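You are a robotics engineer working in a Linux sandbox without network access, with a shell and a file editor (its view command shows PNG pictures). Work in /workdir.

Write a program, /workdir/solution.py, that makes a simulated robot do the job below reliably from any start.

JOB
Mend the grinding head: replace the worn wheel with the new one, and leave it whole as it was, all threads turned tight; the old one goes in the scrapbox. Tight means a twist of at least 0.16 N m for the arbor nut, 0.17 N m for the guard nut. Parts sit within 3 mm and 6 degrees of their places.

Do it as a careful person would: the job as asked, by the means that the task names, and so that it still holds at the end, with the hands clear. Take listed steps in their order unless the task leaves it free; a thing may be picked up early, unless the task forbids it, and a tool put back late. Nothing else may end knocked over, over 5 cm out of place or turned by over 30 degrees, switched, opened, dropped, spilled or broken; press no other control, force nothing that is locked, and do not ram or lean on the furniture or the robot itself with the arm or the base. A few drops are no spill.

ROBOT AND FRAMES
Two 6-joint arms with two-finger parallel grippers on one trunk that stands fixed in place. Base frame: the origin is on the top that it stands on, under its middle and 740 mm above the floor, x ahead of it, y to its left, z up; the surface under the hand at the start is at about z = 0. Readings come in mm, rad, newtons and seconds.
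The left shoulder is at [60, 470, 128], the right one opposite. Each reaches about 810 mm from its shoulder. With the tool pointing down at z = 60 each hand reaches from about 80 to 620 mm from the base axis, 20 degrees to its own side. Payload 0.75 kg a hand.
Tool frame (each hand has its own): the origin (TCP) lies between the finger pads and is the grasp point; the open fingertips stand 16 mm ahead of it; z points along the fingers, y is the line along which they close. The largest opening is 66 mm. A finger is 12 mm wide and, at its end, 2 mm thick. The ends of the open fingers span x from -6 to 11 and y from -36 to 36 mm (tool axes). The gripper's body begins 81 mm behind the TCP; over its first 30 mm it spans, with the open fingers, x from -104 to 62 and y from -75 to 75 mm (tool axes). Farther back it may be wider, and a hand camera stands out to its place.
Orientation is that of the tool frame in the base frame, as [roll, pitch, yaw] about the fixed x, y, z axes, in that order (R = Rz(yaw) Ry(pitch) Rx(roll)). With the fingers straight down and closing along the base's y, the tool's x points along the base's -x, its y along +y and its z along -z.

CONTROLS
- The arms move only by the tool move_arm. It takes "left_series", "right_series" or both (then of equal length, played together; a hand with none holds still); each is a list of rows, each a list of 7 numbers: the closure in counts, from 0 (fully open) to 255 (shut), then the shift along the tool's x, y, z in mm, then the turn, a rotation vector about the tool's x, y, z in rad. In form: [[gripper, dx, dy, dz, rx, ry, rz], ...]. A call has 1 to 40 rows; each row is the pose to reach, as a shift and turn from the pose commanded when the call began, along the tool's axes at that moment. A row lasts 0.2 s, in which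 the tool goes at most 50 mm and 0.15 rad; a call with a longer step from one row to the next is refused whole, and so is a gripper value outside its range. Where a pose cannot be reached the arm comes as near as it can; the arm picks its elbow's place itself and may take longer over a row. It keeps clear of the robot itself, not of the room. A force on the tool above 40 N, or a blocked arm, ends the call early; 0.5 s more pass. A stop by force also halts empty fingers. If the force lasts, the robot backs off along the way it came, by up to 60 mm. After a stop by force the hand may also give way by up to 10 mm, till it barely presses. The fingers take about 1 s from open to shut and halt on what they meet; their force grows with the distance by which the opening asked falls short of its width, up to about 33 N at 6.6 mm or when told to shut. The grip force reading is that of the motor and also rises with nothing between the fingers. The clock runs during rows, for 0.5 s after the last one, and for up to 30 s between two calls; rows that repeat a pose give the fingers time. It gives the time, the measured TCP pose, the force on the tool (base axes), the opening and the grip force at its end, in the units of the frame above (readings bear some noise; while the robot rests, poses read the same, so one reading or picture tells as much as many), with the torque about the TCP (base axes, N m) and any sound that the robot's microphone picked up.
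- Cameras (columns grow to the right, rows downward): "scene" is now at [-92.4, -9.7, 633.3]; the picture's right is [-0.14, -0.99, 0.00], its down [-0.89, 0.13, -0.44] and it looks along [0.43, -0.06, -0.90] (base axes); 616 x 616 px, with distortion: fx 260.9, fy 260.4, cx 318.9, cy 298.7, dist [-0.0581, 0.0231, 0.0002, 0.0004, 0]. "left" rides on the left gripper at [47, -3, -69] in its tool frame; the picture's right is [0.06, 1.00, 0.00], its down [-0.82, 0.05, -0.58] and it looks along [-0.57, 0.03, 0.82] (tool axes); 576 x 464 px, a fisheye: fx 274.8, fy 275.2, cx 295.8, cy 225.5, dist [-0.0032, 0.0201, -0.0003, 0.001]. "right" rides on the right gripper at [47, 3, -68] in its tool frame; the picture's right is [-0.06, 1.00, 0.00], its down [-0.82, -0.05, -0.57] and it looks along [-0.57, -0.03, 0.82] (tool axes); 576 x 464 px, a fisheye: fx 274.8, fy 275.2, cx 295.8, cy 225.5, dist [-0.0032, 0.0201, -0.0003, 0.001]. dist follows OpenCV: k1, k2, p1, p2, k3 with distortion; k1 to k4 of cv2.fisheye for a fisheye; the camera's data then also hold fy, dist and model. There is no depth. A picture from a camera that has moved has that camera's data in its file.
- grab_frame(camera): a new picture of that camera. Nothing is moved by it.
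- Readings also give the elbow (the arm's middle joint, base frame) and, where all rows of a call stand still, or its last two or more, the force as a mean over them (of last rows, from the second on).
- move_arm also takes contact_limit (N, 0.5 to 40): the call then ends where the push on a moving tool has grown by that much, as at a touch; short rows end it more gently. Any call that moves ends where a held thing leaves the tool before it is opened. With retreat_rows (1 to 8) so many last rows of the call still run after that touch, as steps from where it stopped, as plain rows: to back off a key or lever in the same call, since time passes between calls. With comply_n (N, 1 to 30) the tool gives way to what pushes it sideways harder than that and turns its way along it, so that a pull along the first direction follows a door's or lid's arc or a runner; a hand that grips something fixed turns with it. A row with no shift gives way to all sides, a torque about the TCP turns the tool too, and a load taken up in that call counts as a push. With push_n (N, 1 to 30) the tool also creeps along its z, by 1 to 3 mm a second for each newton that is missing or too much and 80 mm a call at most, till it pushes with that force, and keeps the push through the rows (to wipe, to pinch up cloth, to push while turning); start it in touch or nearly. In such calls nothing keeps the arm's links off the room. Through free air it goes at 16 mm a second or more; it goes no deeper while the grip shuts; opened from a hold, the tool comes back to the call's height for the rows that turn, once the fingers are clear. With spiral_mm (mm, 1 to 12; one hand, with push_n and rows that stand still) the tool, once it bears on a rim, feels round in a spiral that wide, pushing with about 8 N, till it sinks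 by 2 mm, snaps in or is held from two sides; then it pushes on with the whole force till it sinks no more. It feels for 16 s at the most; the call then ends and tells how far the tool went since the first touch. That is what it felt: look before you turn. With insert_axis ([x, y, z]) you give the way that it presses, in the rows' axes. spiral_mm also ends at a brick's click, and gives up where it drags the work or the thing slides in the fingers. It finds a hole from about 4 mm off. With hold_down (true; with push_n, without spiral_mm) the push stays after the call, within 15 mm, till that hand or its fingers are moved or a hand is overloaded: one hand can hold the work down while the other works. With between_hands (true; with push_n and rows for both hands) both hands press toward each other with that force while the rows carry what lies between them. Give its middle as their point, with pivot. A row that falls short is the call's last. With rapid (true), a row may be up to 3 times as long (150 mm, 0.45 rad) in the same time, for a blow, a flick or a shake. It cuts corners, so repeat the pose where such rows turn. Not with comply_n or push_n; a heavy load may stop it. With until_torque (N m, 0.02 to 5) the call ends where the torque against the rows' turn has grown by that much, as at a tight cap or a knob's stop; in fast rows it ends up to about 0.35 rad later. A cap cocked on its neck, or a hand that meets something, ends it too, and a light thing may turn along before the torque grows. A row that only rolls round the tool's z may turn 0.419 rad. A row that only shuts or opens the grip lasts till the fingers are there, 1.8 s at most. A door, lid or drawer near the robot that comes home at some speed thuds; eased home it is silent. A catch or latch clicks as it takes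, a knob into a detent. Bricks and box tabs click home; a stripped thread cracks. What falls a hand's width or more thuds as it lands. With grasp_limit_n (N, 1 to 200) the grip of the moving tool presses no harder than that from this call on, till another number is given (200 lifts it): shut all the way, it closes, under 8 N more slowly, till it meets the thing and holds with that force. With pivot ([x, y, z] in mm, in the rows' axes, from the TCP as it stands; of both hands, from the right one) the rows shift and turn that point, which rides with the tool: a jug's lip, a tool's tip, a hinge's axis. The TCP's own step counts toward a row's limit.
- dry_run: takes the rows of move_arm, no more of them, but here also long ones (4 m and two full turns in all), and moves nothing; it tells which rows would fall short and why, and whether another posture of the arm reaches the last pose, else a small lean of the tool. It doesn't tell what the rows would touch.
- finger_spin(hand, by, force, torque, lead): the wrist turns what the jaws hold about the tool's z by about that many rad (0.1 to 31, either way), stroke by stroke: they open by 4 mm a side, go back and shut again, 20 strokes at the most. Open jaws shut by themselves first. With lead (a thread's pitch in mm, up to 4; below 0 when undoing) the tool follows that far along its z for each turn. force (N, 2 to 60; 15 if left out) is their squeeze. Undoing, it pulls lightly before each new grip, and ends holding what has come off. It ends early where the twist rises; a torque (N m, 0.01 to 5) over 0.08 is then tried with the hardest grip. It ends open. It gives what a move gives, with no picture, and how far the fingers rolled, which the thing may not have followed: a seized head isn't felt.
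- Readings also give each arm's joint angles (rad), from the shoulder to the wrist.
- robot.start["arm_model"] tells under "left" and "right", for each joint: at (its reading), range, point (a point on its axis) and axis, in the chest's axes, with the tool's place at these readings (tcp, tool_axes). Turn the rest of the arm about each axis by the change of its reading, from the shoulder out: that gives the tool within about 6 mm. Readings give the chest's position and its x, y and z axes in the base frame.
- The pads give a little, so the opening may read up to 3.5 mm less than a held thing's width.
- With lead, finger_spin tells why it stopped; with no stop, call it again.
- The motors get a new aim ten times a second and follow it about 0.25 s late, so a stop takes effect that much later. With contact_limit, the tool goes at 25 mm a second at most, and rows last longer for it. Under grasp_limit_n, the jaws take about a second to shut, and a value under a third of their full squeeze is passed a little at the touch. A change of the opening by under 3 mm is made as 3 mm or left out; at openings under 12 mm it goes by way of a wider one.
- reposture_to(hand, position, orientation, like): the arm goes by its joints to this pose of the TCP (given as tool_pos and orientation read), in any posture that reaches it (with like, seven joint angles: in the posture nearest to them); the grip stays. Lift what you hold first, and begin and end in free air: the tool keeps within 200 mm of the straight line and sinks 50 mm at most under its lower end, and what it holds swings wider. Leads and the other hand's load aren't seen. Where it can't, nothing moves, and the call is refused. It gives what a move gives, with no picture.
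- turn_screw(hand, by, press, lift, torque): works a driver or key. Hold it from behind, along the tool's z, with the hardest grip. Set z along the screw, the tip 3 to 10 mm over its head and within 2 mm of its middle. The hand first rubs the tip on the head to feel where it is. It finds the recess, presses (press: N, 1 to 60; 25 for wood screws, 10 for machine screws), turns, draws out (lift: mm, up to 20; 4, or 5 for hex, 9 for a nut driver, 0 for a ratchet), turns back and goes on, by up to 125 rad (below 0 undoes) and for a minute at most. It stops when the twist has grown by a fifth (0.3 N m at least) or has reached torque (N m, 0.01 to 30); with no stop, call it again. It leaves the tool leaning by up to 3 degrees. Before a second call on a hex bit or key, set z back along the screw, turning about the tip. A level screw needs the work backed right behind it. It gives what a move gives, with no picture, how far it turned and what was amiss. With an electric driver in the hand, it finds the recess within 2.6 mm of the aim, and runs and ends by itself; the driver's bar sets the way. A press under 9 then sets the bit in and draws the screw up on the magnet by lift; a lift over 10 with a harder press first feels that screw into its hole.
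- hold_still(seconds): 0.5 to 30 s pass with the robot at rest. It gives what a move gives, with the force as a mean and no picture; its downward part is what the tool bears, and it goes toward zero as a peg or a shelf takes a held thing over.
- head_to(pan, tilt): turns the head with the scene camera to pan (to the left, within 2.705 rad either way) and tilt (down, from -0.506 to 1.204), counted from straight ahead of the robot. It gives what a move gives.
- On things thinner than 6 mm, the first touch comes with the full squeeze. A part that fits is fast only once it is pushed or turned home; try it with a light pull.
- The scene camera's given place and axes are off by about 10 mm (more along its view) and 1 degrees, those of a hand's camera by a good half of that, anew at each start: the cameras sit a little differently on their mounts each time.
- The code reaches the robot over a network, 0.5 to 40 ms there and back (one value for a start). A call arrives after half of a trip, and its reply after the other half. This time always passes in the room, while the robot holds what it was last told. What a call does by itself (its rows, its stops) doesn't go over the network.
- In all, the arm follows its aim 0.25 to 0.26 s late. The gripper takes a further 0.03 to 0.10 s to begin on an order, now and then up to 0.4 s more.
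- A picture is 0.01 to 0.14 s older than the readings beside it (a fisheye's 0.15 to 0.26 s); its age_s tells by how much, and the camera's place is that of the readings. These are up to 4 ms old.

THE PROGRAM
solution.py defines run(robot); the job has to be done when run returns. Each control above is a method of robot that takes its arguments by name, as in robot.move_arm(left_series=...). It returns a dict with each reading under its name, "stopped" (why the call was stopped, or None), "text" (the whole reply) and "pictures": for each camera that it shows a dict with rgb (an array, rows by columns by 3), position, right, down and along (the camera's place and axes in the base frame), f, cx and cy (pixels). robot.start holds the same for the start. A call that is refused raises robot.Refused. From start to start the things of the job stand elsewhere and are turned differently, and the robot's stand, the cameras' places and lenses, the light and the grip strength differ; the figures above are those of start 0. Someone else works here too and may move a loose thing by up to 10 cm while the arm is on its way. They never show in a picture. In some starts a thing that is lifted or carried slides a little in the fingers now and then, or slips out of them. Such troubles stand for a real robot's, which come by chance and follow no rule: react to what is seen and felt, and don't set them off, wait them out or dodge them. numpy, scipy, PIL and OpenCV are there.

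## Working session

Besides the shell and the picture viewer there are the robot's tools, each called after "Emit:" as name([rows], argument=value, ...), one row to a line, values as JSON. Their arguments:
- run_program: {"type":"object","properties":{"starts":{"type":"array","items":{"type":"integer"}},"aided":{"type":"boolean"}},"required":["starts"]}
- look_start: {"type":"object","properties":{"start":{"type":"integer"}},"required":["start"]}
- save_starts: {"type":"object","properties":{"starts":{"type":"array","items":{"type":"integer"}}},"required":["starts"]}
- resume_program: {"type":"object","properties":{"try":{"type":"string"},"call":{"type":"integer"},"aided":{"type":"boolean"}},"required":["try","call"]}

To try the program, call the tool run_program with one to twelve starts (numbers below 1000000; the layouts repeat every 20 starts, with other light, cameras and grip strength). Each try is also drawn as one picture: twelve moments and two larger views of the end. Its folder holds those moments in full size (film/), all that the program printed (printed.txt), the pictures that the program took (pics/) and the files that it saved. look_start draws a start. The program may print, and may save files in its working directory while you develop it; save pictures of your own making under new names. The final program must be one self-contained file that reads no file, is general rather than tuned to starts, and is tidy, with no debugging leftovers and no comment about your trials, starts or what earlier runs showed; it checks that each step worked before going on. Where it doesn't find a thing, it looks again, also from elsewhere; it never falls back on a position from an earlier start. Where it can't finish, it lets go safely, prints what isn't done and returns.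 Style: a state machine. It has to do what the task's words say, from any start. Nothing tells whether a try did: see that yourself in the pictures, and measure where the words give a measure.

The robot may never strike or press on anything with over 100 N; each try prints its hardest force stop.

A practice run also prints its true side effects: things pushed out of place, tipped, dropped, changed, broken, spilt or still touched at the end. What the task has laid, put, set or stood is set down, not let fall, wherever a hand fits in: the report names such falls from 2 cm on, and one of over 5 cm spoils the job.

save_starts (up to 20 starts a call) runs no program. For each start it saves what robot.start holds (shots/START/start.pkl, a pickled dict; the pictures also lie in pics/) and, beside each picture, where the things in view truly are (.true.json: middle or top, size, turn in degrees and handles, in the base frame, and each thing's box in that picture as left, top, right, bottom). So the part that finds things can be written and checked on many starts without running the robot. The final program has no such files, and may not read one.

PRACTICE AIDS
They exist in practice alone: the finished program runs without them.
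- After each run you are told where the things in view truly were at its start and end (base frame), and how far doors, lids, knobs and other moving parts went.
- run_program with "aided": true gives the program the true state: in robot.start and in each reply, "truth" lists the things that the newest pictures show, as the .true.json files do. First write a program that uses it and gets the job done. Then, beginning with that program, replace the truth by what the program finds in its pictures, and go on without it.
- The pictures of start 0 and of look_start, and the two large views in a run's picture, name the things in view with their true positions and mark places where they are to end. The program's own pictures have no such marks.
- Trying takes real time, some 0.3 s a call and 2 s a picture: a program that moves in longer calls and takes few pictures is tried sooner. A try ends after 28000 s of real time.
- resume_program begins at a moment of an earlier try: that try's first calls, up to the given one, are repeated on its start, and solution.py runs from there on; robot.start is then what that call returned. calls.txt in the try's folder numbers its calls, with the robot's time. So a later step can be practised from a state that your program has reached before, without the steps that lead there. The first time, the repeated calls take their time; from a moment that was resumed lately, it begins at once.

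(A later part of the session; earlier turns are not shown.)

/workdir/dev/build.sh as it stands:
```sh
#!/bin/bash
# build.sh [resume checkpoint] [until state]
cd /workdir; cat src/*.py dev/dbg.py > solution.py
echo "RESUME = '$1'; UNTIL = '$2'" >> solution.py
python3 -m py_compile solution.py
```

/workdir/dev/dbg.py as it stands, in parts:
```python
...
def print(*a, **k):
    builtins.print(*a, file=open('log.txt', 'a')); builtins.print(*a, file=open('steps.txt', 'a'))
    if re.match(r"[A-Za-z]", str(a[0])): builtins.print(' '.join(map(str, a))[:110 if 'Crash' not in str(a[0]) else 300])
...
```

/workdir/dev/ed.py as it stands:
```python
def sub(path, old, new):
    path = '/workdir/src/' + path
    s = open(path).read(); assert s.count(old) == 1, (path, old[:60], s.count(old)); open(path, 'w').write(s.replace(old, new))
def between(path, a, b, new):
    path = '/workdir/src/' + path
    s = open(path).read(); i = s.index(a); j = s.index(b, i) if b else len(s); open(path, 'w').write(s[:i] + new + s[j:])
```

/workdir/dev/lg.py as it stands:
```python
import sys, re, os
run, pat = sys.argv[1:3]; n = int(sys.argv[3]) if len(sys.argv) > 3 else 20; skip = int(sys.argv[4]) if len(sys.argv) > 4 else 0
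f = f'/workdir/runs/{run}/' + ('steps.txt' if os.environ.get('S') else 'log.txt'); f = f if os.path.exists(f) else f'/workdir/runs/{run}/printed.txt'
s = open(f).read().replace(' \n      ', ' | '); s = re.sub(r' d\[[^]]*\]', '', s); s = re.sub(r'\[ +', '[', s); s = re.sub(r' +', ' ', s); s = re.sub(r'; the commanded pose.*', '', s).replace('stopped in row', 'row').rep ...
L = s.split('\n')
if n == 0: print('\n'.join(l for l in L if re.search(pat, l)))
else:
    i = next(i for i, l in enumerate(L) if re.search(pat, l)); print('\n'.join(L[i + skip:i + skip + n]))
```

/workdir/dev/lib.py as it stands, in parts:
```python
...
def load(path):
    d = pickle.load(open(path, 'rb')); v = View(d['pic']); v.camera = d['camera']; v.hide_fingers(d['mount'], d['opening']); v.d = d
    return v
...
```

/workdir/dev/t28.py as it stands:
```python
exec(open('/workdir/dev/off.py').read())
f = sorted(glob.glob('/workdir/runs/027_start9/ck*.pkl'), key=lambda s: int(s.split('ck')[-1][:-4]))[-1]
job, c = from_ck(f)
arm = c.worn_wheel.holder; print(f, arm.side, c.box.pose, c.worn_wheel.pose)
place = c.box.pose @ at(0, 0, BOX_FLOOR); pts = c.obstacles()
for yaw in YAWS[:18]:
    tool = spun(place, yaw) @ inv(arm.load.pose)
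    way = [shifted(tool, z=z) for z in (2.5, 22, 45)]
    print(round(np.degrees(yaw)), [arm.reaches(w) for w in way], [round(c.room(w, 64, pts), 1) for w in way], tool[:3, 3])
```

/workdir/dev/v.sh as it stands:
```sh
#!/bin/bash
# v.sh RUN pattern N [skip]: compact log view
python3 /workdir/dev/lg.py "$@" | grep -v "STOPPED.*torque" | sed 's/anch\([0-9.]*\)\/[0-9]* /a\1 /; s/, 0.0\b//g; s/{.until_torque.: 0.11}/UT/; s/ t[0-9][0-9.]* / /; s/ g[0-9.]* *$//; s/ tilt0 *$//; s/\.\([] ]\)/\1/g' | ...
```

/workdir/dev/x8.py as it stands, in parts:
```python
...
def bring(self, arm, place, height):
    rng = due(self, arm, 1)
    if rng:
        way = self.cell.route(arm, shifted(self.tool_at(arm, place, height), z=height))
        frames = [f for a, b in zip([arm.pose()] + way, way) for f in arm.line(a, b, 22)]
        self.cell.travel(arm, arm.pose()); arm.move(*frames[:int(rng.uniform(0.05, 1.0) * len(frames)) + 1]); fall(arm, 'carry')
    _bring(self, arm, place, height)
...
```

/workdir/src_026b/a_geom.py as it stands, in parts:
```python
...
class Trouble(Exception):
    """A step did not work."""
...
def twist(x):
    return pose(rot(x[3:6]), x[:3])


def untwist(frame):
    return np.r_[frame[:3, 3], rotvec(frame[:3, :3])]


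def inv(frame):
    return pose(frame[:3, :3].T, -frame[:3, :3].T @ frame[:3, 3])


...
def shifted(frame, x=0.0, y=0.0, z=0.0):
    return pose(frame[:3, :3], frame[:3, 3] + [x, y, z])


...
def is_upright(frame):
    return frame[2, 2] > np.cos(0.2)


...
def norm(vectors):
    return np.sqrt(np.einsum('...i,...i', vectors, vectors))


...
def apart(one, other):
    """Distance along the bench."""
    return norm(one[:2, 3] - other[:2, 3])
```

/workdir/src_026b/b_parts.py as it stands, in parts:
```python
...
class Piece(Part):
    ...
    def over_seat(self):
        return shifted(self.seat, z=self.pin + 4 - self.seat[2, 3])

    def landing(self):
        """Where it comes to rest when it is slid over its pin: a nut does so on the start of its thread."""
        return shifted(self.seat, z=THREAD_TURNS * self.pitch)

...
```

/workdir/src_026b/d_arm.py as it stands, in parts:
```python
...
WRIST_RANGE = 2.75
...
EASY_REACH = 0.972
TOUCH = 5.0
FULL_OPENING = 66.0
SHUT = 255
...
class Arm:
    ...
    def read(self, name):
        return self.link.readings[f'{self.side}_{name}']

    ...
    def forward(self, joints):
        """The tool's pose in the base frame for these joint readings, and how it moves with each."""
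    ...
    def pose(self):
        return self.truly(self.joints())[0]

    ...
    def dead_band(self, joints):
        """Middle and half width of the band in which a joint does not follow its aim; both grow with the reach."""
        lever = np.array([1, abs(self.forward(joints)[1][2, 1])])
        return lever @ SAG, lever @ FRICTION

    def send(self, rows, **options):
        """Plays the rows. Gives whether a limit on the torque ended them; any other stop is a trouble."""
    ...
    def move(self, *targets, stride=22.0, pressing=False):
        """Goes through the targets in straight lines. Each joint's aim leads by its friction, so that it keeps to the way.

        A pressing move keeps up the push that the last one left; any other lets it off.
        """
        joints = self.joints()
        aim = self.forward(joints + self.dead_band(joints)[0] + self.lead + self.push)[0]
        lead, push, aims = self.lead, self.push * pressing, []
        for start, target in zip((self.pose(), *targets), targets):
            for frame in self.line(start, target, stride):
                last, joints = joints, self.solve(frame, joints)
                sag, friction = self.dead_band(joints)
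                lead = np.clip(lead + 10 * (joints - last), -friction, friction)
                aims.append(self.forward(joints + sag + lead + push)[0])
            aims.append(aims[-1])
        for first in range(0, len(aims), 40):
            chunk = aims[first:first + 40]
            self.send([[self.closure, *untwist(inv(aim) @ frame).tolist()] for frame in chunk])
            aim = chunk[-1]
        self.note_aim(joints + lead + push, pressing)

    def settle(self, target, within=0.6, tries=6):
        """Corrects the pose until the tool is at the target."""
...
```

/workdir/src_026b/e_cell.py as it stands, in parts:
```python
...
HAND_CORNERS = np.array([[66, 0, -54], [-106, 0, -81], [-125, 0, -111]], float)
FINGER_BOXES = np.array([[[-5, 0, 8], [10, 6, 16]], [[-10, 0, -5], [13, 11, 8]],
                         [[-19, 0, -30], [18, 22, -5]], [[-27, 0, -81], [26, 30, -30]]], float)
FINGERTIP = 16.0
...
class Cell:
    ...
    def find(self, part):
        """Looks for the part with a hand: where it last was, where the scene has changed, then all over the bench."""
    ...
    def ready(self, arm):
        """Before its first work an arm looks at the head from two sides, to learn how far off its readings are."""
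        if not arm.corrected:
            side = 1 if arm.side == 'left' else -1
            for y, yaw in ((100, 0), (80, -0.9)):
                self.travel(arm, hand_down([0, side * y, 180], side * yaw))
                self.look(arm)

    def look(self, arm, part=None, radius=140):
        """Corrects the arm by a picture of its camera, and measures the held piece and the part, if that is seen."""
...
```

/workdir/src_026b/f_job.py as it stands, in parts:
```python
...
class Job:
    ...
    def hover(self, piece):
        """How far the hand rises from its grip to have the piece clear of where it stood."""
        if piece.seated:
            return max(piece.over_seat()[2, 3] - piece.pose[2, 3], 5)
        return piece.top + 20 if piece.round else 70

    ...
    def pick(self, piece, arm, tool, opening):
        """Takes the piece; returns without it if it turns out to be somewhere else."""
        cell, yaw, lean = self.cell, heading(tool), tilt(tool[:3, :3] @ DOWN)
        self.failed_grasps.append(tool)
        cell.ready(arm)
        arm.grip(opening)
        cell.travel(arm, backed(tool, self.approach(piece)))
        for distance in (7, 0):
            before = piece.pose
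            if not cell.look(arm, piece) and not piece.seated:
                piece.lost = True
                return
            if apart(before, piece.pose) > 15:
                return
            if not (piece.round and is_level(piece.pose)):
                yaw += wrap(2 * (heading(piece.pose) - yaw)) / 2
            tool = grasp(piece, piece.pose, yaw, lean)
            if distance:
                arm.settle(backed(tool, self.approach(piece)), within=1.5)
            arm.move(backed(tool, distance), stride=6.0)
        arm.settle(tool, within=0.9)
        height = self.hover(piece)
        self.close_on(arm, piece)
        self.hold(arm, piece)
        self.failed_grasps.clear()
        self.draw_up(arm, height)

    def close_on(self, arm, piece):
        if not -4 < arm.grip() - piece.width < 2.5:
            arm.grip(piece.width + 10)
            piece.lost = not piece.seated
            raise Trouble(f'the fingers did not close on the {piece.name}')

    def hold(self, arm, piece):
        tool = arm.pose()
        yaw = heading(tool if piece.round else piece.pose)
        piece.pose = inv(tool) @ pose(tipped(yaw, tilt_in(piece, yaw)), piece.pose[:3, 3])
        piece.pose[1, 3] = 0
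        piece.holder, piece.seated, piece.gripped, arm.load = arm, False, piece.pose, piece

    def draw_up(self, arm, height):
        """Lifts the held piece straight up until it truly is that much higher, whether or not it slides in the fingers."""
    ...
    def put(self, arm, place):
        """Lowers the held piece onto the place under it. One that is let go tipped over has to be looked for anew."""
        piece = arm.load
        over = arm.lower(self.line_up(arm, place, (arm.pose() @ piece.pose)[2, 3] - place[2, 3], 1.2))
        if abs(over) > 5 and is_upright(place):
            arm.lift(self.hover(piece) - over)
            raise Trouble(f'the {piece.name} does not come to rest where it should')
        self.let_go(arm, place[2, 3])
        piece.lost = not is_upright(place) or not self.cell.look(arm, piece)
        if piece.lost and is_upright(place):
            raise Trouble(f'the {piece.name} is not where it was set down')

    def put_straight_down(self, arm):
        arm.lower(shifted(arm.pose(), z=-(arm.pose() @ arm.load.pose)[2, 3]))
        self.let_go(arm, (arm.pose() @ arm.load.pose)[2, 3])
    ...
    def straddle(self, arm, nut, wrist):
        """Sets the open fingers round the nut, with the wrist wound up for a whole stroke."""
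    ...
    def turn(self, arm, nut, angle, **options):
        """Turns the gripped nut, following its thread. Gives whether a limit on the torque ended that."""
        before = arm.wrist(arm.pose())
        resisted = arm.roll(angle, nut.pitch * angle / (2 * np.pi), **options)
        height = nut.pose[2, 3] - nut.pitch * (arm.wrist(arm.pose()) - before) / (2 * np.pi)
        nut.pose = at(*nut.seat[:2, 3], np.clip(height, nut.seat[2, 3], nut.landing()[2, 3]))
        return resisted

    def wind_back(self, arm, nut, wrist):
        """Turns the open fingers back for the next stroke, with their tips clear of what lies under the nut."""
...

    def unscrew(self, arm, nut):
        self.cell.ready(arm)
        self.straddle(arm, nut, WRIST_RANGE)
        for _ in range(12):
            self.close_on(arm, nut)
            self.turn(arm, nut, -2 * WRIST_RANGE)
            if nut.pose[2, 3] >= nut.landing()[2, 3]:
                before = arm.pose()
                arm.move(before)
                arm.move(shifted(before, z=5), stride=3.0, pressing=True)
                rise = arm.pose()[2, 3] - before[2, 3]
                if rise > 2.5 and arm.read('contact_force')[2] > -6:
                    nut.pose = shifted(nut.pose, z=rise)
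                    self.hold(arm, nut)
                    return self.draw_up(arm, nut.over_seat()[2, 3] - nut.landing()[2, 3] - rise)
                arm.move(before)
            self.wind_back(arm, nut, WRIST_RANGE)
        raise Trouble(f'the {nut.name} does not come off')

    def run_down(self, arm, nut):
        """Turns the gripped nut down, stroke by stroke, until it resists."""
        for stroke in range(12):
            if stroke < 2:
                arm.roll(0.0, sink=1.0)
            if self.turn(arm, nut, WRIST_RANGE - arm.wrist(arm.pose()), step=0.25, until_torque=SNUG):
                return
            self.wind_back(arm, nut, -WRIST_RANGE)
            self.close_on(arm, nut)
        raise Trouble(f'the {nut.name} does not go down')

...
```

```bash
cd /workdir; cat > dev/e4.py <<'E'
exec(open('/workdir/dev/ed.py').read())
sub('e_cell.py', """FINGER_BOXES = np.array([[[-5, 0, 8], [10, 6, 16]], [[-10, 0, -5], [13, 11, 8]],
                         [[-19, 0, -30], [18, 22, -5]], [[-27, 0, -81], [26, 30, -30]]], float)""",
"""FINGER_BOXES = np.array([[[-5, 0, 8], [10, 6, 16]], [[-10, 0, -5], [13, 11, 8]], [[-14, 0, -17], [15, 16.5, -5]],
                         [[-19, 0, -30], [18, 22, -17]], [[-27, 0, -81], [26, 30, -30]]], float)""")
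sub('d_arm.py', """        aim = self.forward(joints + self.dead_band(joints)[0] + self.lead + self.push)[0]
        lead, push, aims = self.lead, self.push * pressing, []
""", """        aims = [self.forward(joints + self.dead_band(joints)[0] + self.lead + self.push)[0]]
        lead, push = self.lead, self.push * pressing
""")
sub('d_arm.py', """                aims.append(self.forward(joints + sag + lead + push)[0])
            aims.append(aims[-1])
        for first in range(0, len(aims), 40):
            chunk = aims[first:first + 40]
            self.send([[self.closure, *untwist(inv(aim) @ frame).tolist()] for frame in chunk])
            aim = chunk[-1]
""", """                step = untwist(inv(aims[-1]) @ self.forward(joints + sag + lead + push)[0])
                count = int(max(norm(step / LONGEST_ROW * [[1, 1, 1, 0, 0, 0], [0, 0, 0, 1, 1, 1]]))) + 1
                aims += [aims[-1] @ twist(step * (row + 1) / count) for row in range(count)]
            aims.append(aims[-1])
        for first in range(1, len(aims), 40):
            self.send([[self.closure, *untwist(inv(aims[first - 1]) @ aim).tolist()] for aim in aims[first:first + 40]])
""")
sub('d_arm.py', """                count = int(max(norm(step / LONGEST_ROW * [[1, 1, 1, 0, 0, 0], [0, 0, 0, 1, 1, 1]]))) + 1
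""", """                count = int(max(norm(step[:3]) / ROW_SHIFT, norm(step[3:]) / ROW_TURN)) + 1
""")
sub('d_arm.py', "TOUCH = 5.0\n", "ROW_SHIFT, ROW_TURN = 48.0, 0.145\nTOUCH = 5.0\nBLOCKED = 14.0\n")
sub('f_job.py', """        arm.settle(tool, within=0.9)
        height = self.hover(piece)
""", """        if arm.read('contact_force')[2] > BLOCKED:
            # A fingertip stands on something beside the piece, so the grip has to be a shallower one.
            tool[2, 3] = arm.pose()[2, 3] + 1.5
        arm.settle(tool, within=0.9)
        height = self.hover(piece)
""")
sub('f_job.py', """        piece.lost = not is_upright(place) or not self.cell.look(arm, piece)
        if piece.lost and is_upright(place):
            raise Trouble(f'the {piece.name} is not where it was set down')
""", """        piece.lost = not is_upright(place)
        if not piece.lost and not self.cell.look(arm, piece):
            self.cell.find(piece)
        if is_upright(place) and (apart(piece.pose, place) > 15 or not is_upright(piece.pose)):
            raise Trouble(f'the {piece.name} is not where it was set down')
""")
between('f_job.py', "    def unscrew(self, arm, nut):", "    def run_down(", '''    def pull_off(self, arm, nut):
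        """Tries the gripped nut with a light pull, and draws it off its pin if it is free. Gives whether it was."""
        before = arm.pose()
        arm.move(before)
        arm.move(shifted(before, z=5), stride=3.0, pressing=True)
        rise = arm.pose()[2, 3] - before[2, 3]
        if rise < 2.5 or arm.read('contact_force')[2] < -6:
            arm.move(before)
            return False
        nut.pose = shifted(nut.landing(), z=rise)
        self.hold(arm, nut)
        self.draw_up(arm, nut.over_seat()[2, 3] - nut.landing()[2, 3] - rise)
        return True

    def unscrew(self, arm, nut):
        self.cell.ready(arm)
        self.straddle(arm, nut, WRIST_RANGE)
        self.close_on(arm, nut)
        if nut.pose[2, 3] > nut.landing()[2, 3] - 2 and self.pull_off(arm, nut):
            return
        for _ in range(12):
            self.turn(arm, nut, -2 * WRIST_RANGE)
            if nut.pose[2, 3] >= nut.landing()[2, 3] and self.pull_off(arm, nut):
                return
            self.wind_back(arm, nut, WRIST_RANGE)
            self.close_on(arm, nut)
        raise Trouble(f'the {nut.name} does not come off')

''')
E
python3 dev/e4.py; python3 dev/t28.py | sed 's/np.float64//g; s/np.True_/T/g' | tail -18 | head -10; grep -n "nut.pose = shifted" src_026b/f_job.py
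```

```text
0 [T, T, T] [(7.4), (13.0), (77.8)] [-116.37 -242.91   25.66]
10 [T, T, T] [(5.9), (10.1), (58.8)] [-116.44 -242.76   25.66]
20 [T, T, T] [(5.4), (11.0), (68.1)] [-116.53 -242.63   25.66]
30 [T, T, T] [(5.8), (11.4), (76.1)] [-116.65 -242.51   25.66]
40 [T, T, T] [(7.0), (12.5), (78.0)] [-116.78 -242.41   25.66]
50 [T, T, T] [(7.0), (12.5), (73.6)] [-116.93 -242.34   25.66]
60 [T, T, T] [(5.8), (11.4), (63.2)] [-117.09 -242.3    25.66]
70 [T, T, T] [(5.4), (11.0), (63.4)] [-117.25 -242.28   25.66]
80 [T, T, T] [(5.9), (10.1), (60.7)] [-117.41 -242.29   25.66]
90 [T, T, T] [(7.4), (13.0), (52.9)] [-117.57 -242.33   25.66]
424:                    nut.pose = shifted(nut.pose, z=rise)
```

```bash
cd /workdir; sed -i 's/^    rng = due(self, arm, 1)$/    rng = self.tool_at(arm, place, height) is not None and due(self, arm, 1)/' dev/x8.py; bash dev/build.sh; cat dev/x8.py >> solution.py; echo "SEED=1; NDROPS=3" >> solution.py; python3 -m py_compile solution.py && echo ok; rm -rf runs/019_* runs/012_*/pics 2>/dev/null
```

```text
ok
```

Emit:
run_program(starts=[8,9,11,14,15,16,18,19,0,1,2,5], aided=true)

```text
start 8: the program ran to its end; ended at 1750 s after 949 calls; force stops 0; side effects: none; picture: runs/028_start8/film.png
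truly, at the start (base frame, mm): wheel guard middle [255.0, 65.0, 90.0], turned -90.0 degrees; new wheel middle [360.0, -25.0, 10.0], turned 170.0 degrees; guard nut middle [255.0, 139.0, 118.0], turned -90.0 degrees; guard nut middle [255.0, -9.0, 118.0], turned -90.0 degrees; worn wheel middle [255.0, 65.0, 55.0], turned -90.0 degrees; scrapbox top [303.0, -166.0, 4.0], turned -131.0 degrees; guard rest middle [341.0, 315.0, 42.0], turned -90.0 degrees; scrapbox middle [303.0, -166.0, 18.0], turned -131.0 degrees; wheel change leaflet middle [532.0, -47.0, 133.0], turned -97.0 degrees; guard board middle [305.0, 315.0, 9.0], turned -90.0 degrees
truly, at the end (base frame, mm): wheel guard middle [254.0, 66.0, 90.0], turned -90.0 degrees; new wheel middle [255.0, 65.0, 55.0], turned -171.0 degrees; outer flange middle [255.0, 65.0, 70.0], turned -30.0 degrees; guard nut middle [255.0, 139.0, 119.0], turned -43.0 degrees; guard nut middle [255.0, -9.0, 118.0], turned 109.0 degrees; worn wheel middle [305.0, -166.0, 14.0], turned 128.0 degrees; scrapbox top [303.0, -166.0, 4.0], turned -131.0 degrees; guard rest middle [341.0, 315.0, 42.0], turned -90.0 degrees; guard board middle [305.0, 315.0, 9.0], turned -90.0 degrees; scrapbox middle [303.0, -166.0, 18.0], turned -131.0 degrees
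right guard nut off: let fall (lift)
GOT rigunu in 30 [] ] tilt1
arbor nut off: let fall (carry)
arbor nut off: the arbor nut does not come to rest where it should
GOT arnu in 113 [180, 86] ] tilt0
flange off: let fall (carry)
GOT fl in 24 [0] ] tilt0
The new wheel is on, the nuts are tight and the worn wheel is in the scrapbox.
END c949 real2423

start 9: the program ran to its end; ended at 1747 s after 951 calls; force stops 0; side effects: none; picture: runs/028_start9/film.png
truly, at the start (base frame, mm): wheel guard middle [255.0, 65.0, 90.0], turned -90.0 degrees; new wheel middle [304.0, -85.0, 10.0], turned 15.0 degrees; guard nut middle [255.0, 139.0, 118.0], turned -90.0 degrees; guard nut middle [255.0, -9.0, 118.0], turned -90.0 degrees; worn wheel middle [255.0, 65.0, 55.0], turned -90.0 degrees; scrapbox top [136.0, -180.0, 4.0], turned -73.0 degrees; guard rest middle [341.0, 315.0, 42.0], turned -90.0 degrees; guard board middle [305.0, 315.0, 9.0], turned -90.0 degrees; scrapbox middle [136.0, -180.0, 18.0], turned -73.0 degrees; wheel change leaflet middle [567.0, -24.0, 133.0], turned -98.0 degrees
truly, at the end (base frame, mm): wheel guard middle [255.0, 64.0, 90.0], turned -90.0 degrees; new wheel middle [255.0, 65.0, 55.0], turned 46.0 degrees; outer flange middle [255.0, 65.0, 70.0], turned -29.0 degrees; guard nut middle [255.0, 139.0, 118.0], turned 123.0 degrees; guard nut middle [255.0, -9.0, 119.0], turned -164.0 degrees; worn wheel middle [137.0, -182.0, 14.0], turned 28.0 degrees; scrapbox top [136.0, -180.0, 4.0], turned -73.0 degrees; guard rest middle [341.0, 315.0, 42.0], turned -90.0 degrees; guard board middle [305.0, 315.0, 9.0], turned -90.0 degrees; scrapbox middle [136.0, -180.0, 18.0], turned -73.0 degrees
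right guard nut off: the right guard nut slipped out of the fingers
new wheel on: let fall (carry)
GOT newh in 54 [0] ] tilt0
flange on: let fall (carry)
GOT fl in 21 [0] ] tilt0
arbor nut on: let fall (lift)
GOT arnu in 23 [0] ] tilt0
The new wheel is on, the nuts are tight and the worn wheel is in the scrapbox.
END c951 real2457

start 11: the program ran to its end; ended at 1522 s after 866 calls; force stops 0; side effects: none; picture: runs/028_start11/film.png
truly, at the start (base frame, mm): wheel guard middle [255.0, 15.0, 90.0], turned -90.0 degrees; new wheel middle [257.0, -162.0, 10.0], turned -136.0 degrees; guard nut middle [255.0, 89.0, 118.0], turned -90.0 degrees; guard nut middle [255.0, -59.0, 118.0], turned -90.0 degrees; worn wheel middle [255.0, 15.0, 55.0], turned -90.0 degrees; scrapbox top [258.0, -303.0, 4.0], turned -74.0 degrees; wheel change leaflet middle [504.0, -93.0, 133.0], turned -105.0 degrees; guard rest middle [341.0, 265.0, 42.0], turned -90.0 degrees; scrapbox middle [258.0, -303.0, 18.0], turned -74.0 degrees; guard board middle [305.0, 265.0, 9.0], turned -90.0 degrees
truly, at the end (base frame, mm): wheel guard middle [256.0, 14.0, 90.0], turned -90.0 degrees; new wheel middle [255.0, 15.0, 55.0], turned -104.0 degrees; outer flange middle [255.0, 15.0, 70.0], turned -94.0 degrees; arbor nut middle [255.0, 15.0, 84.0], turned -46.0 degrees; guard nut middle [255.0, 89.0, 119.0], turned 147.0 degrees; guard nut middle [255.0, -59.0, 119.0], turned -11.0 degrees; worn wheel middle [260.0, -303.0, 14.0], turned -125.0 degrees; scrapbox top [258.0, -303.0, 4.0], turned -74.0 degrees; guard rest middle [341.0, 265.0, 42.0], turned -90.0 degrees; scrapbox middle [258.0, -303.0, 18.0], turned -74.0 degrees; guard board middle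 [305.0, 265.0, 9.0], turned -90.0 degrees; wheel change leaflet middle [504.0, -93.0, 133.0], turned -105.0 degrees
right guard nut off: let fall (carry)
GOT rigunu in 68 [87] ] tilt0
arbor nut off: let fall (carry)
GOT arnu in 20 [0] ] tilt0
flange off: let fall (lift)
GOT fl in 17 [] ] tilt0
The new wheel is on, the nuts are tight and the worn wheel is in the scrapbox.
END c866 real2102

start 14: the program ran to its end; ended at 1621 s after 874 calls; force stops 0; side effects: none; picture: runs/028_start14/film.png
truly, at the start (base frame, mm): wheel guard middle [255.0, 65.0, 90.0], turned -90.0 degrees; new wheel middle [113.0, -35.0, 10.0], turned -141.0 degrees; guard nut middle [255.0, 139.0, 118.0], turned -90.0 degrees; guard nut middle [255.0, -9.0, 118.0], turned -90.0 degrees; worn wheel middle [255.0, 65.0, 55.0], turned -90.0 degrees; scrapbox top [192.0, -226.0, 4.0], turned -157.0 degrees; scrapbox middle [192.0, -226.0, 18.0], turned -157.0 degrees; guard rest middle [341.0, 315.0, 42.0], turned -90.0 degrees; guard board middle [305.0, 315.0, 9.0], turned -90.0 degrees; wheel change leaflet middle [594.0, -58.0, 133.0], turned -91.0 degrees
truly, at the end (base frame, mm): wheel guard middle [256.0, 64.0, 90.0], turned -90.0 degrees; new wheel middle [255.0, 65.0, 55.0], turned -130.0 degrees; outer flange middle [255.0, 65.0, 70.0], turned -20.0 degrees; guard nut middle [255.0, 139.0, 119.0], turned -35.0 degrees; guard nut middle [255.0, -9.0, 119.0], turned 29.0 degrees; worn wheel middle [193.0, -225.0, 14.0], turned 151.0 degrees; scrapbox top [192.0, -226.0, 4.0], turned -157.0 degrees; guard rest middle [341.0, 315.0, 42.0], turned -90.0 degrees; guard board middle [305.0, 315.0, 9.0], turned -90.0 degrees; scrapbox middle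 [192.0, -226.0, 18.0], turned -157.0 degrees
right guard nut off: let fall (carry)
GOT rigunu in 98 [180, 87, 0] ] tilt0
arbor nut off: let fall (carry)
GOT arnu in 24 [0] ] tilt0
worn wheel in the scrapbox: let fall (carry)
GOT wowh in 22 [0] ] tilt0
The new wheel is on, the nuts are tight and the worn wheel is in the scrapbox.
END c874 real2275

start 15: the program ran to its end; ended at 1703 s after 897 calls; force stops 0; side effects: none; picture: runs/028_start15/film.png
truly, at the start (base frame, mm): wheel guard middle [205.0, 15.0, 90.0], turned -90.0 degrees; new wheel middle [290.0, -139.0, 10.0], turned -13.0 degrees; guard nut middle [205.0, 89.0, 118.0], turned -90.0 degrees; guard nut middle [205.0, -59.0, 118.0], turned -90.0 degrees; worn wheel middle [205.0, 15.0, 55.0], turned -90.0 degrees; scrapbox top [216.0, -280.0, 4.0], turned -69.0 degrees; guard rest middle [291.0, 265.0, 42.0], turned -90.0 degrees; scrapbox middle [216.0, -280.0, 18.0], turned -69.0 degrees; wheel change leaflet middle [536.0, -67.0, 133.0], turned -83.0 degrees; guard board middle [255.0, 265.0, 9.0], turned -90.0 degrees
truly, at the end (base frame, mm): wheel guard middle [204.0, 15.0, 90.0], turned -90.0 degrees; new wheel middle [205.0, 15.0, 55.0], turned -32.0 degrees; guard nut middle [205.0, 89.0, 118.0], turned -102.0 degrees; guard nut middle [205.0, -59.0, 119.0], turned 139.0 degrees; worn wheel middle [218.0, -280.0, 14.0], turned -119.0 degrees; scrapbox top [216.0, -280.0, 4.0], turned -69.0 degrees; guard rest middle [291.0, 265.0, 42.0], turned -90.0 degrees; scrapbox middle [216.0, -280.0, 18.0], turned -69.0 degrees; guard board middle [255.0, 265.0, 9.0], turned -90.0 degrees; wheel change leaflet middle [536.0, -67.0, 133.0], turned -83.0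 degrees
left guard nut off: let fall (lift)
GOT legunu in 18 [] ] tilt0
flange off: let fall (carry)
GOT fl in 18 [0] tilt180
right guard nut on: let fall (carry)
GOT rigunu in 129 [180, 86, 54, 0] ] tilt0
The new wheel is on, the nuts are tight and the worn wheel is in the scrapbox.
END c897 real2375

start 16: the program ran to its end; ended at 878 s after 445 calls; force stops 0; side effects: new wheel on the floor; picture: runs/028_start16/film.png
truly, at the start (base frame, mm): wheel guard middle [255.0, 65.0, 90.0], turned -90.0 degrees; new wheel middle [372.0, 33.0, 10.0], turned -177.0 degrees; guard nut middle [255.0, 139.0, 118.0], turned -90.0 degrees; guard nut middle [255.0, -9.0, 118.0], turned -90.0 degrees; worn wheel middle [255.0, 65.0, 55.0], turned -90.0 degrees; scrapbox top [144.0, -143.0, 4.0], turned 53.0 degrees; guard rest middle [341.0, 315.0, 42.0], turned -90.0 degrees; scrapbox middle [144.0, -143.0, 18.0], turned 53.0 degrees; wheel change leaflet middle [540.0, 71.0, 133.0], turned -90.0 degrees; guard board middle [305.0, 315.0, 9.0], turned -90.0 degrees
truly, at the end (base frame, mm): wheel guard middle [345.0, 315.0, 59.0], turned -90.0 degrees; outer flange middle [393.0, 107.0, 6.0], turned 130.0 degrees; arbor nut middle [154.0, 149.0, 8.0], turned -60.0 degrees; guard nut middle [349.0, 136.0, 9.0], turned 167.0 degrees; guard nut middle [276.0, -119.0, 9.0], turned -83.0 degrees; worn wheel middle [146.0, -140.0, 14.0], turned -118.0 degrees; scrapbox top [144.0, -143.0, 4.0], turned 53.0 degrees; guard rest middle [341.0, 315.0, 42.0], turned -90.0 degrees; guard board middle [305.0, 315.0, 9.0], turned -90.0 degrees; scrapbox middle [144.0, -143.0, 18.0], turned 53.0 degrees; wheel change leaflet middle [540.0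, 71.0, 133.0], turned -90.0 degrees
guard off: let fall (lift)
GOT gu in 16 [] ] tilt1
new wheel on: let fall (carry)
Crash 1, in examine     ok = _examine(self, piece)   File "solution.py", line 1153, in examine     return found[best] / (expected[best] + 20) > SEEN                  ^^^^ UnboundLocalError: cannot access local variable 'best' where it is not associated with a value 
END c445 real1292

start 18: the program ran to its end; ended at 1580 s after 857 calls; force stops 0; side effects: none; picture: runs/028_start18/film.png
truly, at the start (base frame, mm): wheel guard middle [255.0, 15.0, 90.0], turned -90.0 degrees; new wheel middle [139.0, -56.0, 10.0], turned -94.0 degrees; guard nut middle [255.0, 89.0, 118.0], turned -90.0 degrees; guard nut middle [255.0, -59.0, 118.0], turned -90.0 degrees; worn wheel middle [255.0, 15.0, 55.0], turned -90.0 degrees; scrapbox top [299.0, -226.0, 4.0], turned 66.0 degrees; guard rest middle [341.0, 265.0, 42.0], turned -90.0 degrees; scrapbox middle [299.0, -226.0, 18.0], turned 66.0 degrees; guard board middle [305.0, 265.0, 9.0], turned -90.0 degrees; wheel change leaflet middle [576.0, -79.0, 133.0], turned -89.0 degrees
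truly, at the end (base frame, mm): wheel guard middle [255.0, 14.0, 90.0], turned -90.0 degrees; new wheel middle [255.0, 15.0, 55.0], turned -78.0 degrees; outer flange middle [255.0, 15.0, 70.0], turned -6.0 degrees; arbor nut middle [255.0, 15.0, 84.0], turned -52.0 degrees; guard nut middle [255.0, 89.0, 118.0], turned 140.0 degrees; guard nut middle [255.0, -59.0, 119.0], turned -143.0 degrees; worn wheel middle [300.0, -225.0, 14.0], turned -100.0 degrees; scrapbox top [299.0, -226.0, 4.0], turned 66.0 degrees; guard rest middle [341.0, 265.0, 42.0], turned -90.0 degrees; guard board middle [305.0, 265.0, 9.0], turned -90.0 degrees; scrapbox middle [299.0, -226.0, 18.0], turned 66.0 degrees
worn wheel in the scrapbox: let fall (carry)
GOT wowh in 71 [90] ] tilt1
new wheel on: let fall (carry)
GOT newh in 22 [0] ] tilt0
flange on: let fall (carry)
GOT fl in 23 [0] ] tilt0
The new wheel is on, the nuts are tight and the worn wheel is in the scrapbox.
END c857 real2197

start 19: the program ran to its end; ended at 1519 s after 868 calls; force stops 0; side effects: none; picture: runs/028_start19/film.png
truly, at the start (base frame, mm): wheel guard middle [255.0, 65.0, 90.0], turned -90.0 degrees; new wheel middle [274.0, -120.0, 10.0], turned -158.0 degrees; guard nut middle [255.0, 139.0, 118.0], turned -90.0 degrees; guard nut middle [255.0, -9.0, 118.0], turned -90.0 degrees; worn wheel middle [255.0, 65.0, 55.0], turned -90.0 degrees; scrapbox top [242.0, -263.0, 4.0], turned -120.0 degrees; guard rest middle [341.0, 315.0, 42.0], turned -90.0 degrees; guard board middle [305.0, 315.0, 9.0], turned -90.0 degrees; scrapbox middle [242.0, -263.0, 18.0], turned -120.0 degrees; wheel change leaflet middle [555.0, 65.0, 133.0], turned -96.0 degrees
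truly, at the end (base frame, mm): wheel guard middle [254.0, 66.0, 90.0], turned -90.0 degrees; new wheel middle [255.0, 65.0, 55.0], turned -80.0 degrees; outer flange middle [255.0, 65.0, 70.0], turned -88.0 degrees; guard nut middle [255.0, 139.0, 119.0], turned 120.0 degrees; guard nut middle [255.0, -9.0, 118.0], turned -44.0 degrees; worn wheel middle [243.0, -262.0, 14.0], turned -157.0 degrees; scrapbox top [242.0, -263.0, 4.0], turned -120.0 degrees; guard rest middle [341.0, 315.0, 42.0], turned -90.0 degrees; guard board middle [305.0, 315.0, 9.0], turned -90.0 degrees; scrapbox middle [242.0, -263.0, 18.0], turned -120.0 degrees
arbor nut off: let fall (carry)
GOT arnu in 23 [0] ] tilt0
guard on: let fall (lift)
GOT gu in 16 [] ] tilt1
left guard nut on: let fall (lift)
GOT legunu in 20 [0] ] tilt0
The new wheel is on, the nuts are tight and the worn wheel is in the scrapbox.
END c868 real2096

start 0: the program ran to its end; ended at 1442 s after 820 calls; force stops 0; side effects: none; picture: runs/028_start0/film.png
truly, at the start (base frame, mm): wheel guard middle [255.0, 65.0, 90.0], turned -90.0 degrees; new wheel middle [133.0, -8.0, 10.0], turned 102.0 degrees; guard nut middle [255.0, 139.0, 118.0], turned -90.0 degrees; guard nut middle [255.0, -9.0, 118.0], turned -90.0 degrees; worn wheel middle [255.0, 65.0, 55.0], turned -90.0 degrees; scrapbox top [221.0, -203.0, 4.0], turned -104.0 degrees; guard rest middle [341.0, 315.0, 42.0], turned -90.0 degrees; guard board middle [305.0, 315.0, 9.0], turned -90.0 degrees; scrapbox middle [221.0, -203.0, 18.0], turned -104.0 degrees; wheel change leaflet middle [560.0, 46.0, 133.0], turned -91.0 degrees
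truly, at the end (base frame, mm): wheel guard middle [255.0, 65.0, 90.0], turned -90.0 degrees; new wheel middle [255.0, 65.0, 55.0], turned 94.0 degrees; outer flange middle [255.0, 65.0, 70.0], turned -160.0 degrees; guard nut middle [255.0, 139.0, 118.0], turned -175.0 degrees; guard nut middle [255.0, -9.0, 119.0], turned -84.0 degrees; worn wheel middle [224.0, -204.0, 14.0], turned -65.0 degrees; scrapbox top [221.0, -203.0, 4.0], turned -104.0 degrees; guard rest middle [341.0, 315.0, 42.0], turned -90.0 degrees; guard board middle [305.0, 315.0, 9.0], turned -90.0 degrees; scrapbox middle [221.0, -203.0, 18.0], turned -104.0 degrees
guard off: let fall (lift)
GOT gu in 15 [] ] tilt1
new wheel on: let fall (lift)
GOT newh in 24 [0] ] tilt0
right guard nut on: let fall (lift)
GOT rigunu in 22 [0] ] tilt0
The new wheel is on, the nuts are tight and the worn wheel is in the scrapbox.
END c820 real2007

start 1: the program ran to its end; ended at 1449 s after 779 calls; force stops 0; side effects: none; picture: runs/028_start1/film.png
truly, at the start (base frame, mm): wheel guard middle [255.0, 65.0, 90.0], turned -90.0 degrees; new wheel middle [145.0, -85.0, 10.0], turned -84.0 degrees; guard nut middle [255.0, 139.0, 118.0], turned -90.0 degrees; guard nut middle [255.0, -9.0, 118.0], turned -90.0 degrees; worn wheel middle [255.0, 65.0, 55.0], turned -90.0 degrees; scrapbox top [181.0, -243.0, 4.0], turned -78.0 degrees; guard rest middle [341.0, 315.0, 42.0], turned -90.0 degrees; guard board middle [305.0, 315.0, 9.0], turned -90.0 degrees; scrapbox middle [181.0, -243.0, 18.0], turned -78.0 degrees; wheel change leaflet middle [567.0, -19.0, 133.0], turned -89.0 degrees
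truly, at the end (base frame, mm): wheel guard middle [255.0, 64.0, 90.0], turned -90.0 degrees; new wheel middle [255.0, 65.0, 55.0], turned -84.0 degrees; guard nut middle [255.0, 139.0, 118.0], turned 145.0 degrees; guard nut middle [255.0, -9.0, 119.0], turned 22.0 degrees; worn wheel middle [182.0, -244.0, 14.0], turned -129.0 degrees; scrapbox top [181.0, -243.0, 4.0], turned -78.0 degrees; guard rest middle [341.0, 315.0, 42.0], turned -90.0 degrees; guard board middle [305.0, 315.0, 9.0], turned -90.0 degrees; scrapbox middle [181.0, -243.0, 18.0], turned -78.0 degrees
right guard nut off: let fall (carry)
GOT rigunu in 23 [0] ] tilt0
arbor nut off: let fall (carry)
GOT arnu in 25 [0] ] tilt0
right guard nut on: let fall (carry)
GOT legunu in 72 [] ] tilt0
The new wheel is on, the nuts are tight and the worn wheel is in the scrapbox.
END c779 real2042

start 2: the program ran to its end; ended at 1810 s after 979 calls; force stops 0; side effects: none; picture: runs/028_start2/film.png
truly, at the start (base frame, mm): wheel guard middle [255.0, 65.0, 90.0], turned -90.0 degrees; new wheel middle [132.0, 61.0, 10.0], turned -66.0 degrees; guard nut middle [255.0, 139.0, 118.0], turned -90.0 degrees; guard nut middle [255.0, -9.0, 118.0], turned -90.0 degrees; worn wheel middle [255.0, 65.0, 55.0], turned -90.0 degrees; scrapbox top [219.0, -191.0, 4.0], turned 120.0 degrees; guard rest middle [341.0, 315.0, 42.0], turned -90.0 degrees; scrapbox middle [219.0, -191.0, 18.0], turned 120.0 degrees; guard board middle [305.0, 315.0, 9.0], turned -90.0 degrees; wheel change leaflet middle [565.0, -38.0, 133.0], turned -91.0 degrees
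truly, at the end (base frame, mm): wheel guard middle [254.0, 64.0, 90.0], turned -90.0 degrees; new wheel middle [255.0, 65.0, 55.0], turned -26.0 degrees; outer flange middle [255.0, 65.0, 70.0], turned -77.0 degrees; guard nut middle [255.0, 139.0, 118.0], turned 140.0 degrees; guard nut middle [255.0, -9.0, 118.0], turned -52.0 degrees; worn wheel middle [219.0, -191.0, 14.0], turned -91.0 degrees; scrapbox top [219.0, -191.0, 4.0], turned 120.0 degrees; guard rest middle [341.0, 315.0, 42.0], turned -90.0 degrees; guard board middle [305.0, 315.0, 9.0], turned -90.0 degrees; scrapbox middle [219.0, -191.0, 18.0], turned 120.0 degrees
right guard nut off: let fall (carry)
GOT rigunu in 95 [180, 88, 0] ] tilt0
flange off: let fall (carry)
GOT fl in 18 [0] ] tilt0
right guard nut on: let fall (carry)
GOT rigunu in 78 [86, 51] ] tilt0
The new wheel is on, the nuts are tight and the worn wheel is in the scrapbox.
END c979 real2537

start 5: the program ran to its end; ended at 1682 s after 916 calls; force stops 1, the hardest at 40 N; side effects: none; picture: runs/028_start5/film.png
truly, at the start (base frame, mm): wheel guard middle [255.0, -35.0, 90.0], turned -90.0 degrees; new wheel middle [164.0, -45.0, 10.0], turned 168.0 degrees; guard nut middle [255.0, 39.0, 118.0], turned -90.0 degrees; guard nut middle [255.0, -109.0, 118.0], turned -90.0 degrees; worn wheel middle [255.0, -35.0, 55.0], turned -90.0 degrees; scrapbox top [192.0, -233.0, 4.0], turned 71.0 degrees; guard rest middle [341.0, 215.0, 42.0], turned -90.0 degrees; scrapbox middle [192.0, -233.0, 18.0], turned 71.0 degrees; guard board middle [305.0, 215.0, 9.0], turned -90.0 degrees; wheel change leaflet middle [601.0, -125.0, 133.0], turned -84.0 degrees
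truly, at the end (base frame, mm): wheel guard middle [254.0, -34.0, 90.0], turned -90.0 degrees; new wheel middle [255.0, -35.0, 55.0], turned 118.0 degrees; outer flange middle [255.0, -35.0, 70.0], turned -76.0 degrees; guard nut middle [255.0, 39.0, 119.0], turned 89.0 degrees; guard nut middle [255.0, -109.0, 119.0], turned 6.0 degrees; worn wheel middle [193.0, -234.0, 14.0], turned -69.0 degrees; scrapbox top [192.0, -233.0, 4.0], turned 71.0 degrees; scrapbox middle [192.0, -233.0, 18.0], turned 71.0 degrees; guard rest middle [340.0, 214.0, 42.0], turned -91.0 degrees; guard board middle [305.0, 215.0, 9.0], turned -90.0 degrees
left guard nut off: the left arm was stopped: stopped in row 4 (left hand): the held thing left the tool; the 
guard off: the guard does not come up
flange off: let fall (lift)
GOT fl in 14 [] ] tilt0
guard on: let fall (lift)
GOT gu in 14 [] ] tilt1
left guard nut on: let fall (carry)
left guard nut on: the left arm was stopped: stopped in row 1 (left hand): the force on the tool passed its li
left guard nut on: the left hand finds no free way
GOT legunu in 152 [88, 87, 51, 0] ] tilt0
The new wheel is on, the nuts are tight and the worn wheel is in the scrapbox.
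END c916 real2277
```

```bash
cd /workdir; grep -n "tilt180\| DROP" runs/028_start15/log.txt | grep -n "fl \|flange" | cut -c1-150 | head; W=200 dev/v.sh 028_start15 'DROP flange' 14; python3 - <<'E'
import pickle,glob
d=pickle.load(open(sorted(glob.glob('/workdir/runs/028_start15/v*.pkl'))[40],'rb'))
for t in d['truth']: print(t)
E
```

```text
2:85: DROP flange carry at [-13.3  19.  114.6] c264
3:103:      fl 92/131 [ 1.5 -0.1 16.8] h0 t-1 true-est[1.  0.1 0.7] tilt180 
4:104:GOT fl in 18 [0] tilt180
5:161:      fl 99/117 [ 1.7 -0.1 15.6] h0 t-0 true-est[ 0.3  0.6 -1.5] tilt180 
6:163:      fl 98/120 [ 1.7 -0.1 15.6] h0 t-0 true-est[ 0.1 -0.2 -0.7] tilt180 
7:166:      fl 140/146 [ 0.3 -0.1 65.2] h0 t-0 true-est[-0.3  0.1 -0.2] tilt180 
 DROP flange carry at [-13.3 19 114.6] c264
flange off: let fall (carry)
== flange off c265 real782 cpu81
 look33 c267 L[-12.6 18.1 179] yaw0 tilt0.1 F[-2.1, 3.3, -1.5] o66.0 a0.76 | fl 113/113 [-96.4 69.2 0.4] h-76 
 look34 c269 L[-127.2 65.9 43.1] yaw-0 tilt0.4 F[0.1, -0.9, 1.2] o66.0 a0.68 | fl 137/166 [-94.1 64.9 -1.1] h-150 
 look35 c271 L[-76.8 111.3 72.6] yaw-109 tilt0.1 F[0.2, -4.1, -0.3] o66.0 a0.57 | fl 142/168 [-95.9 63.9 0.1] h-150 
 Examined True [-95.9 63.9 5.1] h-150 t0
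 grasp left h180 lean-0 w1.7 o52 room16
 look36 c274 L[-97.7 63.6 48.6] yaw-180 tilt0.2 F[0.0, -0.5, 1.3] o52.0 a0.62 | fl 137/156 [-96.3 64.4 -0] h-150 
 look37 c276 L[-97.8 63.5 23.3] yaw-180 tilt0.2 F[-0.4, -1.0, 1.5] o52.0 a0.53 | fl 129/163 [-96.1 64.4 -0.2] h-150 
 look38 c280 L[-98.8 65.1 45] yaw180 tilt0.4 F[0.4, -0.2, -4.1] o35.0 a0.60 | fl 91/131 [1.5 -0.1 16.9] h0 t-1 te[1.2 -0.3 -0.1] tilt179 
 look39 c282 L[-98.6 64.7 47.1] yaw180 tilt0.2 F[0.0, -1.0, -3.4] o35.0 a0.67 | fl 92/131 [1.5 -0.1 16.8] h0 t-1 te[1 0.1 0.7] tilt180 
GOT fl in 18 [0] tilt180
 look40 c284 L[-116 148.2 46.5] yaw180 tilt1.0 F[0.8, -2.7, -0.7] o35.0 a0.50 | newh 0/0 [83 -153.5 -0] h-0 t-0 te[2 -0.5 0.2] tilt0 | fl 77/131 [1.5 0.1 17] h-0 t-1 te[1.3 -0.2 1.4] tilt179 NOT OK
```

```bash
cd /workdir; grep -B22 -A6 "left guard nut off: the left arm was stopped" runs/028_start5/steps.txt | sed 's/, 0.0\b//g' | cut -c1-190 | head -40; echo; grep -B14 -A3 "guard does not come up" runs/028_start5/log.txt | cut -c1-200
```

```text
    c5 t10.2 3r [0.0]  -> R[ 230.4 -379.1  221. ] w0.49 tilt0.1 F[2.5, 2.1, 2.2] M-0.03 o66.0 g0.1 
  recognise leaflet True [ 239.5 -101.8    0.1   -1.3   26.9    6. ] 
  recognise board True [ 46.  252.3  -0.1  -0.    0.1  -0.2]  true-est[ 4.  -2.3  0.1] tilt0
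  recognise scrapbox True [ -66.6 -197.5   -0.     0.     0.    71.6]  true-est[ 3.6 -0.5  0.5] tilt0
  recognise new wheel True [-92.5  -9.8  -0.    0.    0.   -0. ]  true-est[ 1.5 -0.2  0.2] tilt0
== left guard nut off c7 t10.2 real36 cpu16
    c8 t30.0 19r [0.0, -22.63, -326.54, 28.22, 0.03, -0.0]  -> L[  2.6  99.6 181.9] w-1.13 tilt0.2 F[2.7, -4.7, 1.3] M-0.01 o66.0 g0.1 
  look1 c9 L[ -0.5  86.5 182.3] yaw-3 tilt1.8 F[2.7, -4.7, 1.3] o66.0 d[-11.3  -5.6  -2.5  -1.7  -0.9   2.3] anch0.82/435 
    c10 t39.6 12r [0.0, -2.41, -7.51, 20.31, -0.0, 0.06, 0.86]  -> L[ -0.9  80.  175.4] w-0.25 tilt0.4 F[0.6, -1.3, 1.9] M0.0 o66.0 g0.1 
  look2 c11 L[ -0.8  80.1 175.8] yaw-52 tilt0.5 F[0.6, -1.3, 1.9] o66.0 d[ 0.   0.3 -0.3  0.1  0.1  0. ] anch0.75/332 
    c12 t41.2 3r [99.0]  -> L[ -0.6  80.2 175.1] w-0.25 tilt0.5 F[0.6, -1.7, 1.9] M-0.04 o40.0 g0.1 
    c13 t48.4 31r [99.0, -4.29, -3.75, 25.86, -0.0, 3.01]  -> L[ -1.4  74.9 150.9] w2.76 tilt0.2 F[-0.2, -0.4, 2.0] M-0.02 o40.0 g0.2 
  look3 c14 L[ -1.2  74.4 149.5] yaw136 tilt0.7 F[-0.2, -0.4, 2.0] o40.0 d[ 0.6 -2.1  0.7 -0.6 -0.3  0.1] anch0.74/215 
      legunu 47/60 [ -0.2  73.9 109.2] h-0 t-0 true-est[0.2 0.1 0.6] tilt0 
    c15 t49.5 2r [99.0, -0.24, -1.12, -23.78, -0.02, 0.05, -0.01]  -> L[  0.   74.9 151.1] w2.75 tilt0.5 F[0.0, -1.3, -2.0] M-0.01 o40.0 g0.1 
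    c16 t50.5 2r [99.0, 0.62, 0.68, -3.42, -0.01, 0.01]  -> L[  0.4  73.6 156.9] w2.75 tilt0.2 F[1.6, -5.6, 1.1] M0.0 o40.0 g0.0 
    c17 t52.2 6r [99.0, -2.32, -1.43, 43.61, 0.02, -0.04, -0.01]  -> L[  0.3  74.  132.5] w2.75 tilt0.3 F[1.3, -0.5, 1.8] M-0.02 o40.0 g0.1 
  look4 c18 L[  0.3  74.  132.5] yaw136 tilt0.4 F[1.3, -0.5, 1.8] o40.0 d[ 0.3 -0.3  0.1 -0.1 -0.1  0.1] anch0.70/227 
      legunu 43/64 [ -0.2  73.7 109.3] h-0 t-0 true-est[0.2 0.3 0.5] tilt0 
    c19 t54.9 3r [255.0]  -> L[ -0.5  73.7 130.7] w2.75 tilt0.3 F[0.1, -2.5, 8.2] M-0.03 o22.2 g33.1 
    c20 t56.5 16r [255.0, -0.88, -5.5]  -> L[ -1.2  73.7 130.2] w1.90 tilt0.2 F[0.4, -3.4, 1.1] M0.02 o22.5 g33.0 
   STOPPED 20 stopped in row 4 (left hand): the held thing left the tool; the commanded pose is now the measured one
left guard nut off: the left arm was stopped: stopped in row 4 (left hand): the held thing left the tool; the commanded pose is now the measured one
    c21 t57.8 3r [129.0]  -> L[ -1.1  73.7 130.1] w1.90 tilt0.2 F[0.9, -1.0, 0.6] M-0.02 o32.5 g0.1 
    c22 t59.6 6r [129.0, -1.23, 1.38, -53.93, -0.05, 0.02, 0.01]  -> L[ -0.7  72.3 169.5] w1.91 tilt1.4 F[0.4, 0.5, -2.1] M0.02 o32.5 g0.0 
== left guard nut off c22 t59.6 real107 cpu25
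    c23 t60.7 3r [99.0]  -> L[ -0.8  72.6 170.1] w1.91 tilt1.3 F[0.6, 0.1, -2.3] M-0.03 o40.5 g0.0 
    c24 t63.7 11r [99.0, 1.03, -2.98, 28.1, 0.04, -0.03, 0.84]  -> L[  0.3  74.5 162.9] w2.76 tilt1.0 F[0.6, -0.4, 2.2] M-0.01 o40.5 g0.0 
  look5 c25 L[  0.5  74.5 162.7] yaw136 tilt0.9 F[0.6, -0.4, 2.2] o40.5 d[-0.1 -0.5  0.2 -0.1 -0.   0. ] anch0.71/229 

== guard off c138 t298.2 real406 cpu45
  grasp left h-0 lean-0 w-1.2 o41.4 room28
  look17 c142 L[  1.9  -4.  157.8] yaw0 tilt0.4 F[4.2, -8.0, 2.9] o41.2 d[-0.1  0.9 -0.2 -0.1 -0.1 -0.2] anch0.69/181 
      gu 185/202 [ -0.1  -0.1 105.3] h0 t0 true-est[ 0.   0.1 -0.4] tilt0 
  look18 c145 L[  2.    1.  137.5] yaw-0 tilt0.2 F[3.4, -8.2, 1.8] o41.2 d[ 0.1  0.3 -0.   0.  -0.  -0.1] anch0.64/176 
      gu 183/193 [ -0.1  -0.1 105.6] h-0 t-0 true-est[-0.1  0.1 -0.7] tilt0 
  look19 c151 L[  2.2  -0.9 152.6] yaw0 tilt0.2 F[-3.1, 7.9, -4.7] o25.0 d[ 0.2  0.   0.  -0.  -0.  -0. ] anch0.71/200 
      gu 144/152 [ 2.4  0.  24.1] h-0 t0 true-est[ 0.  -0.3 -0.6] tilt0 
  look20 c153 L[  2.6  -1.7 153.5] yaw0 tilt0.7 F[-1.3, 3.1, -2.1] o25.0 d[-0.   0.  -0.   0.  -0.1 -0. ] anch0.71/216 
      gu 149/152 [ 2.4  0.  24.1] h-0 t0 true-est[-0.2  0.3 -0.5] tilt1 
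  look21 c155 L[  3.2  -3.2 151.6] yaw0 tilt0.9 F[-3.4, 7.7, -4.1] o25.0 d[ 0.2 -0.1  0.1  0.   0.  -0. ] anch0.72/217 
      gu 143/149 [ 2.4  0.  24.1] h-0 t0 true-est[ 0.3 -0.4 -0.6] tilt1 
  look22 c157 L[  3.7  -4.7 151.5] yaw0 tilt0.9 F[-4.0, 8.1, -2.4] o25.0 d[ 0.1  0.1  0.2 -0.  -0.  -0. ] anch0.69/223 
      gu 148/153 [ 2.4  0.  24.1] h-0 t0 true-est[-0.3  0.1 -0.6] tilt1 
guard off: the guard does not come up
== guard off c158 t326.2 real445 cpu49
  look23 c160 L[ 89.1 252.3 166.9] yaw-0 tilt0.6 F[0.3, -0.5, 0.1] o25.0 d[-0.   1.3 -0.9  0.1 -0.1 -0.1] anch0.39/85 
      bo 50/52 [ 45.8 250.5  -0.2] h-0 t0 true-est[ 4.1 -0.5  0.2] tilt0 
```

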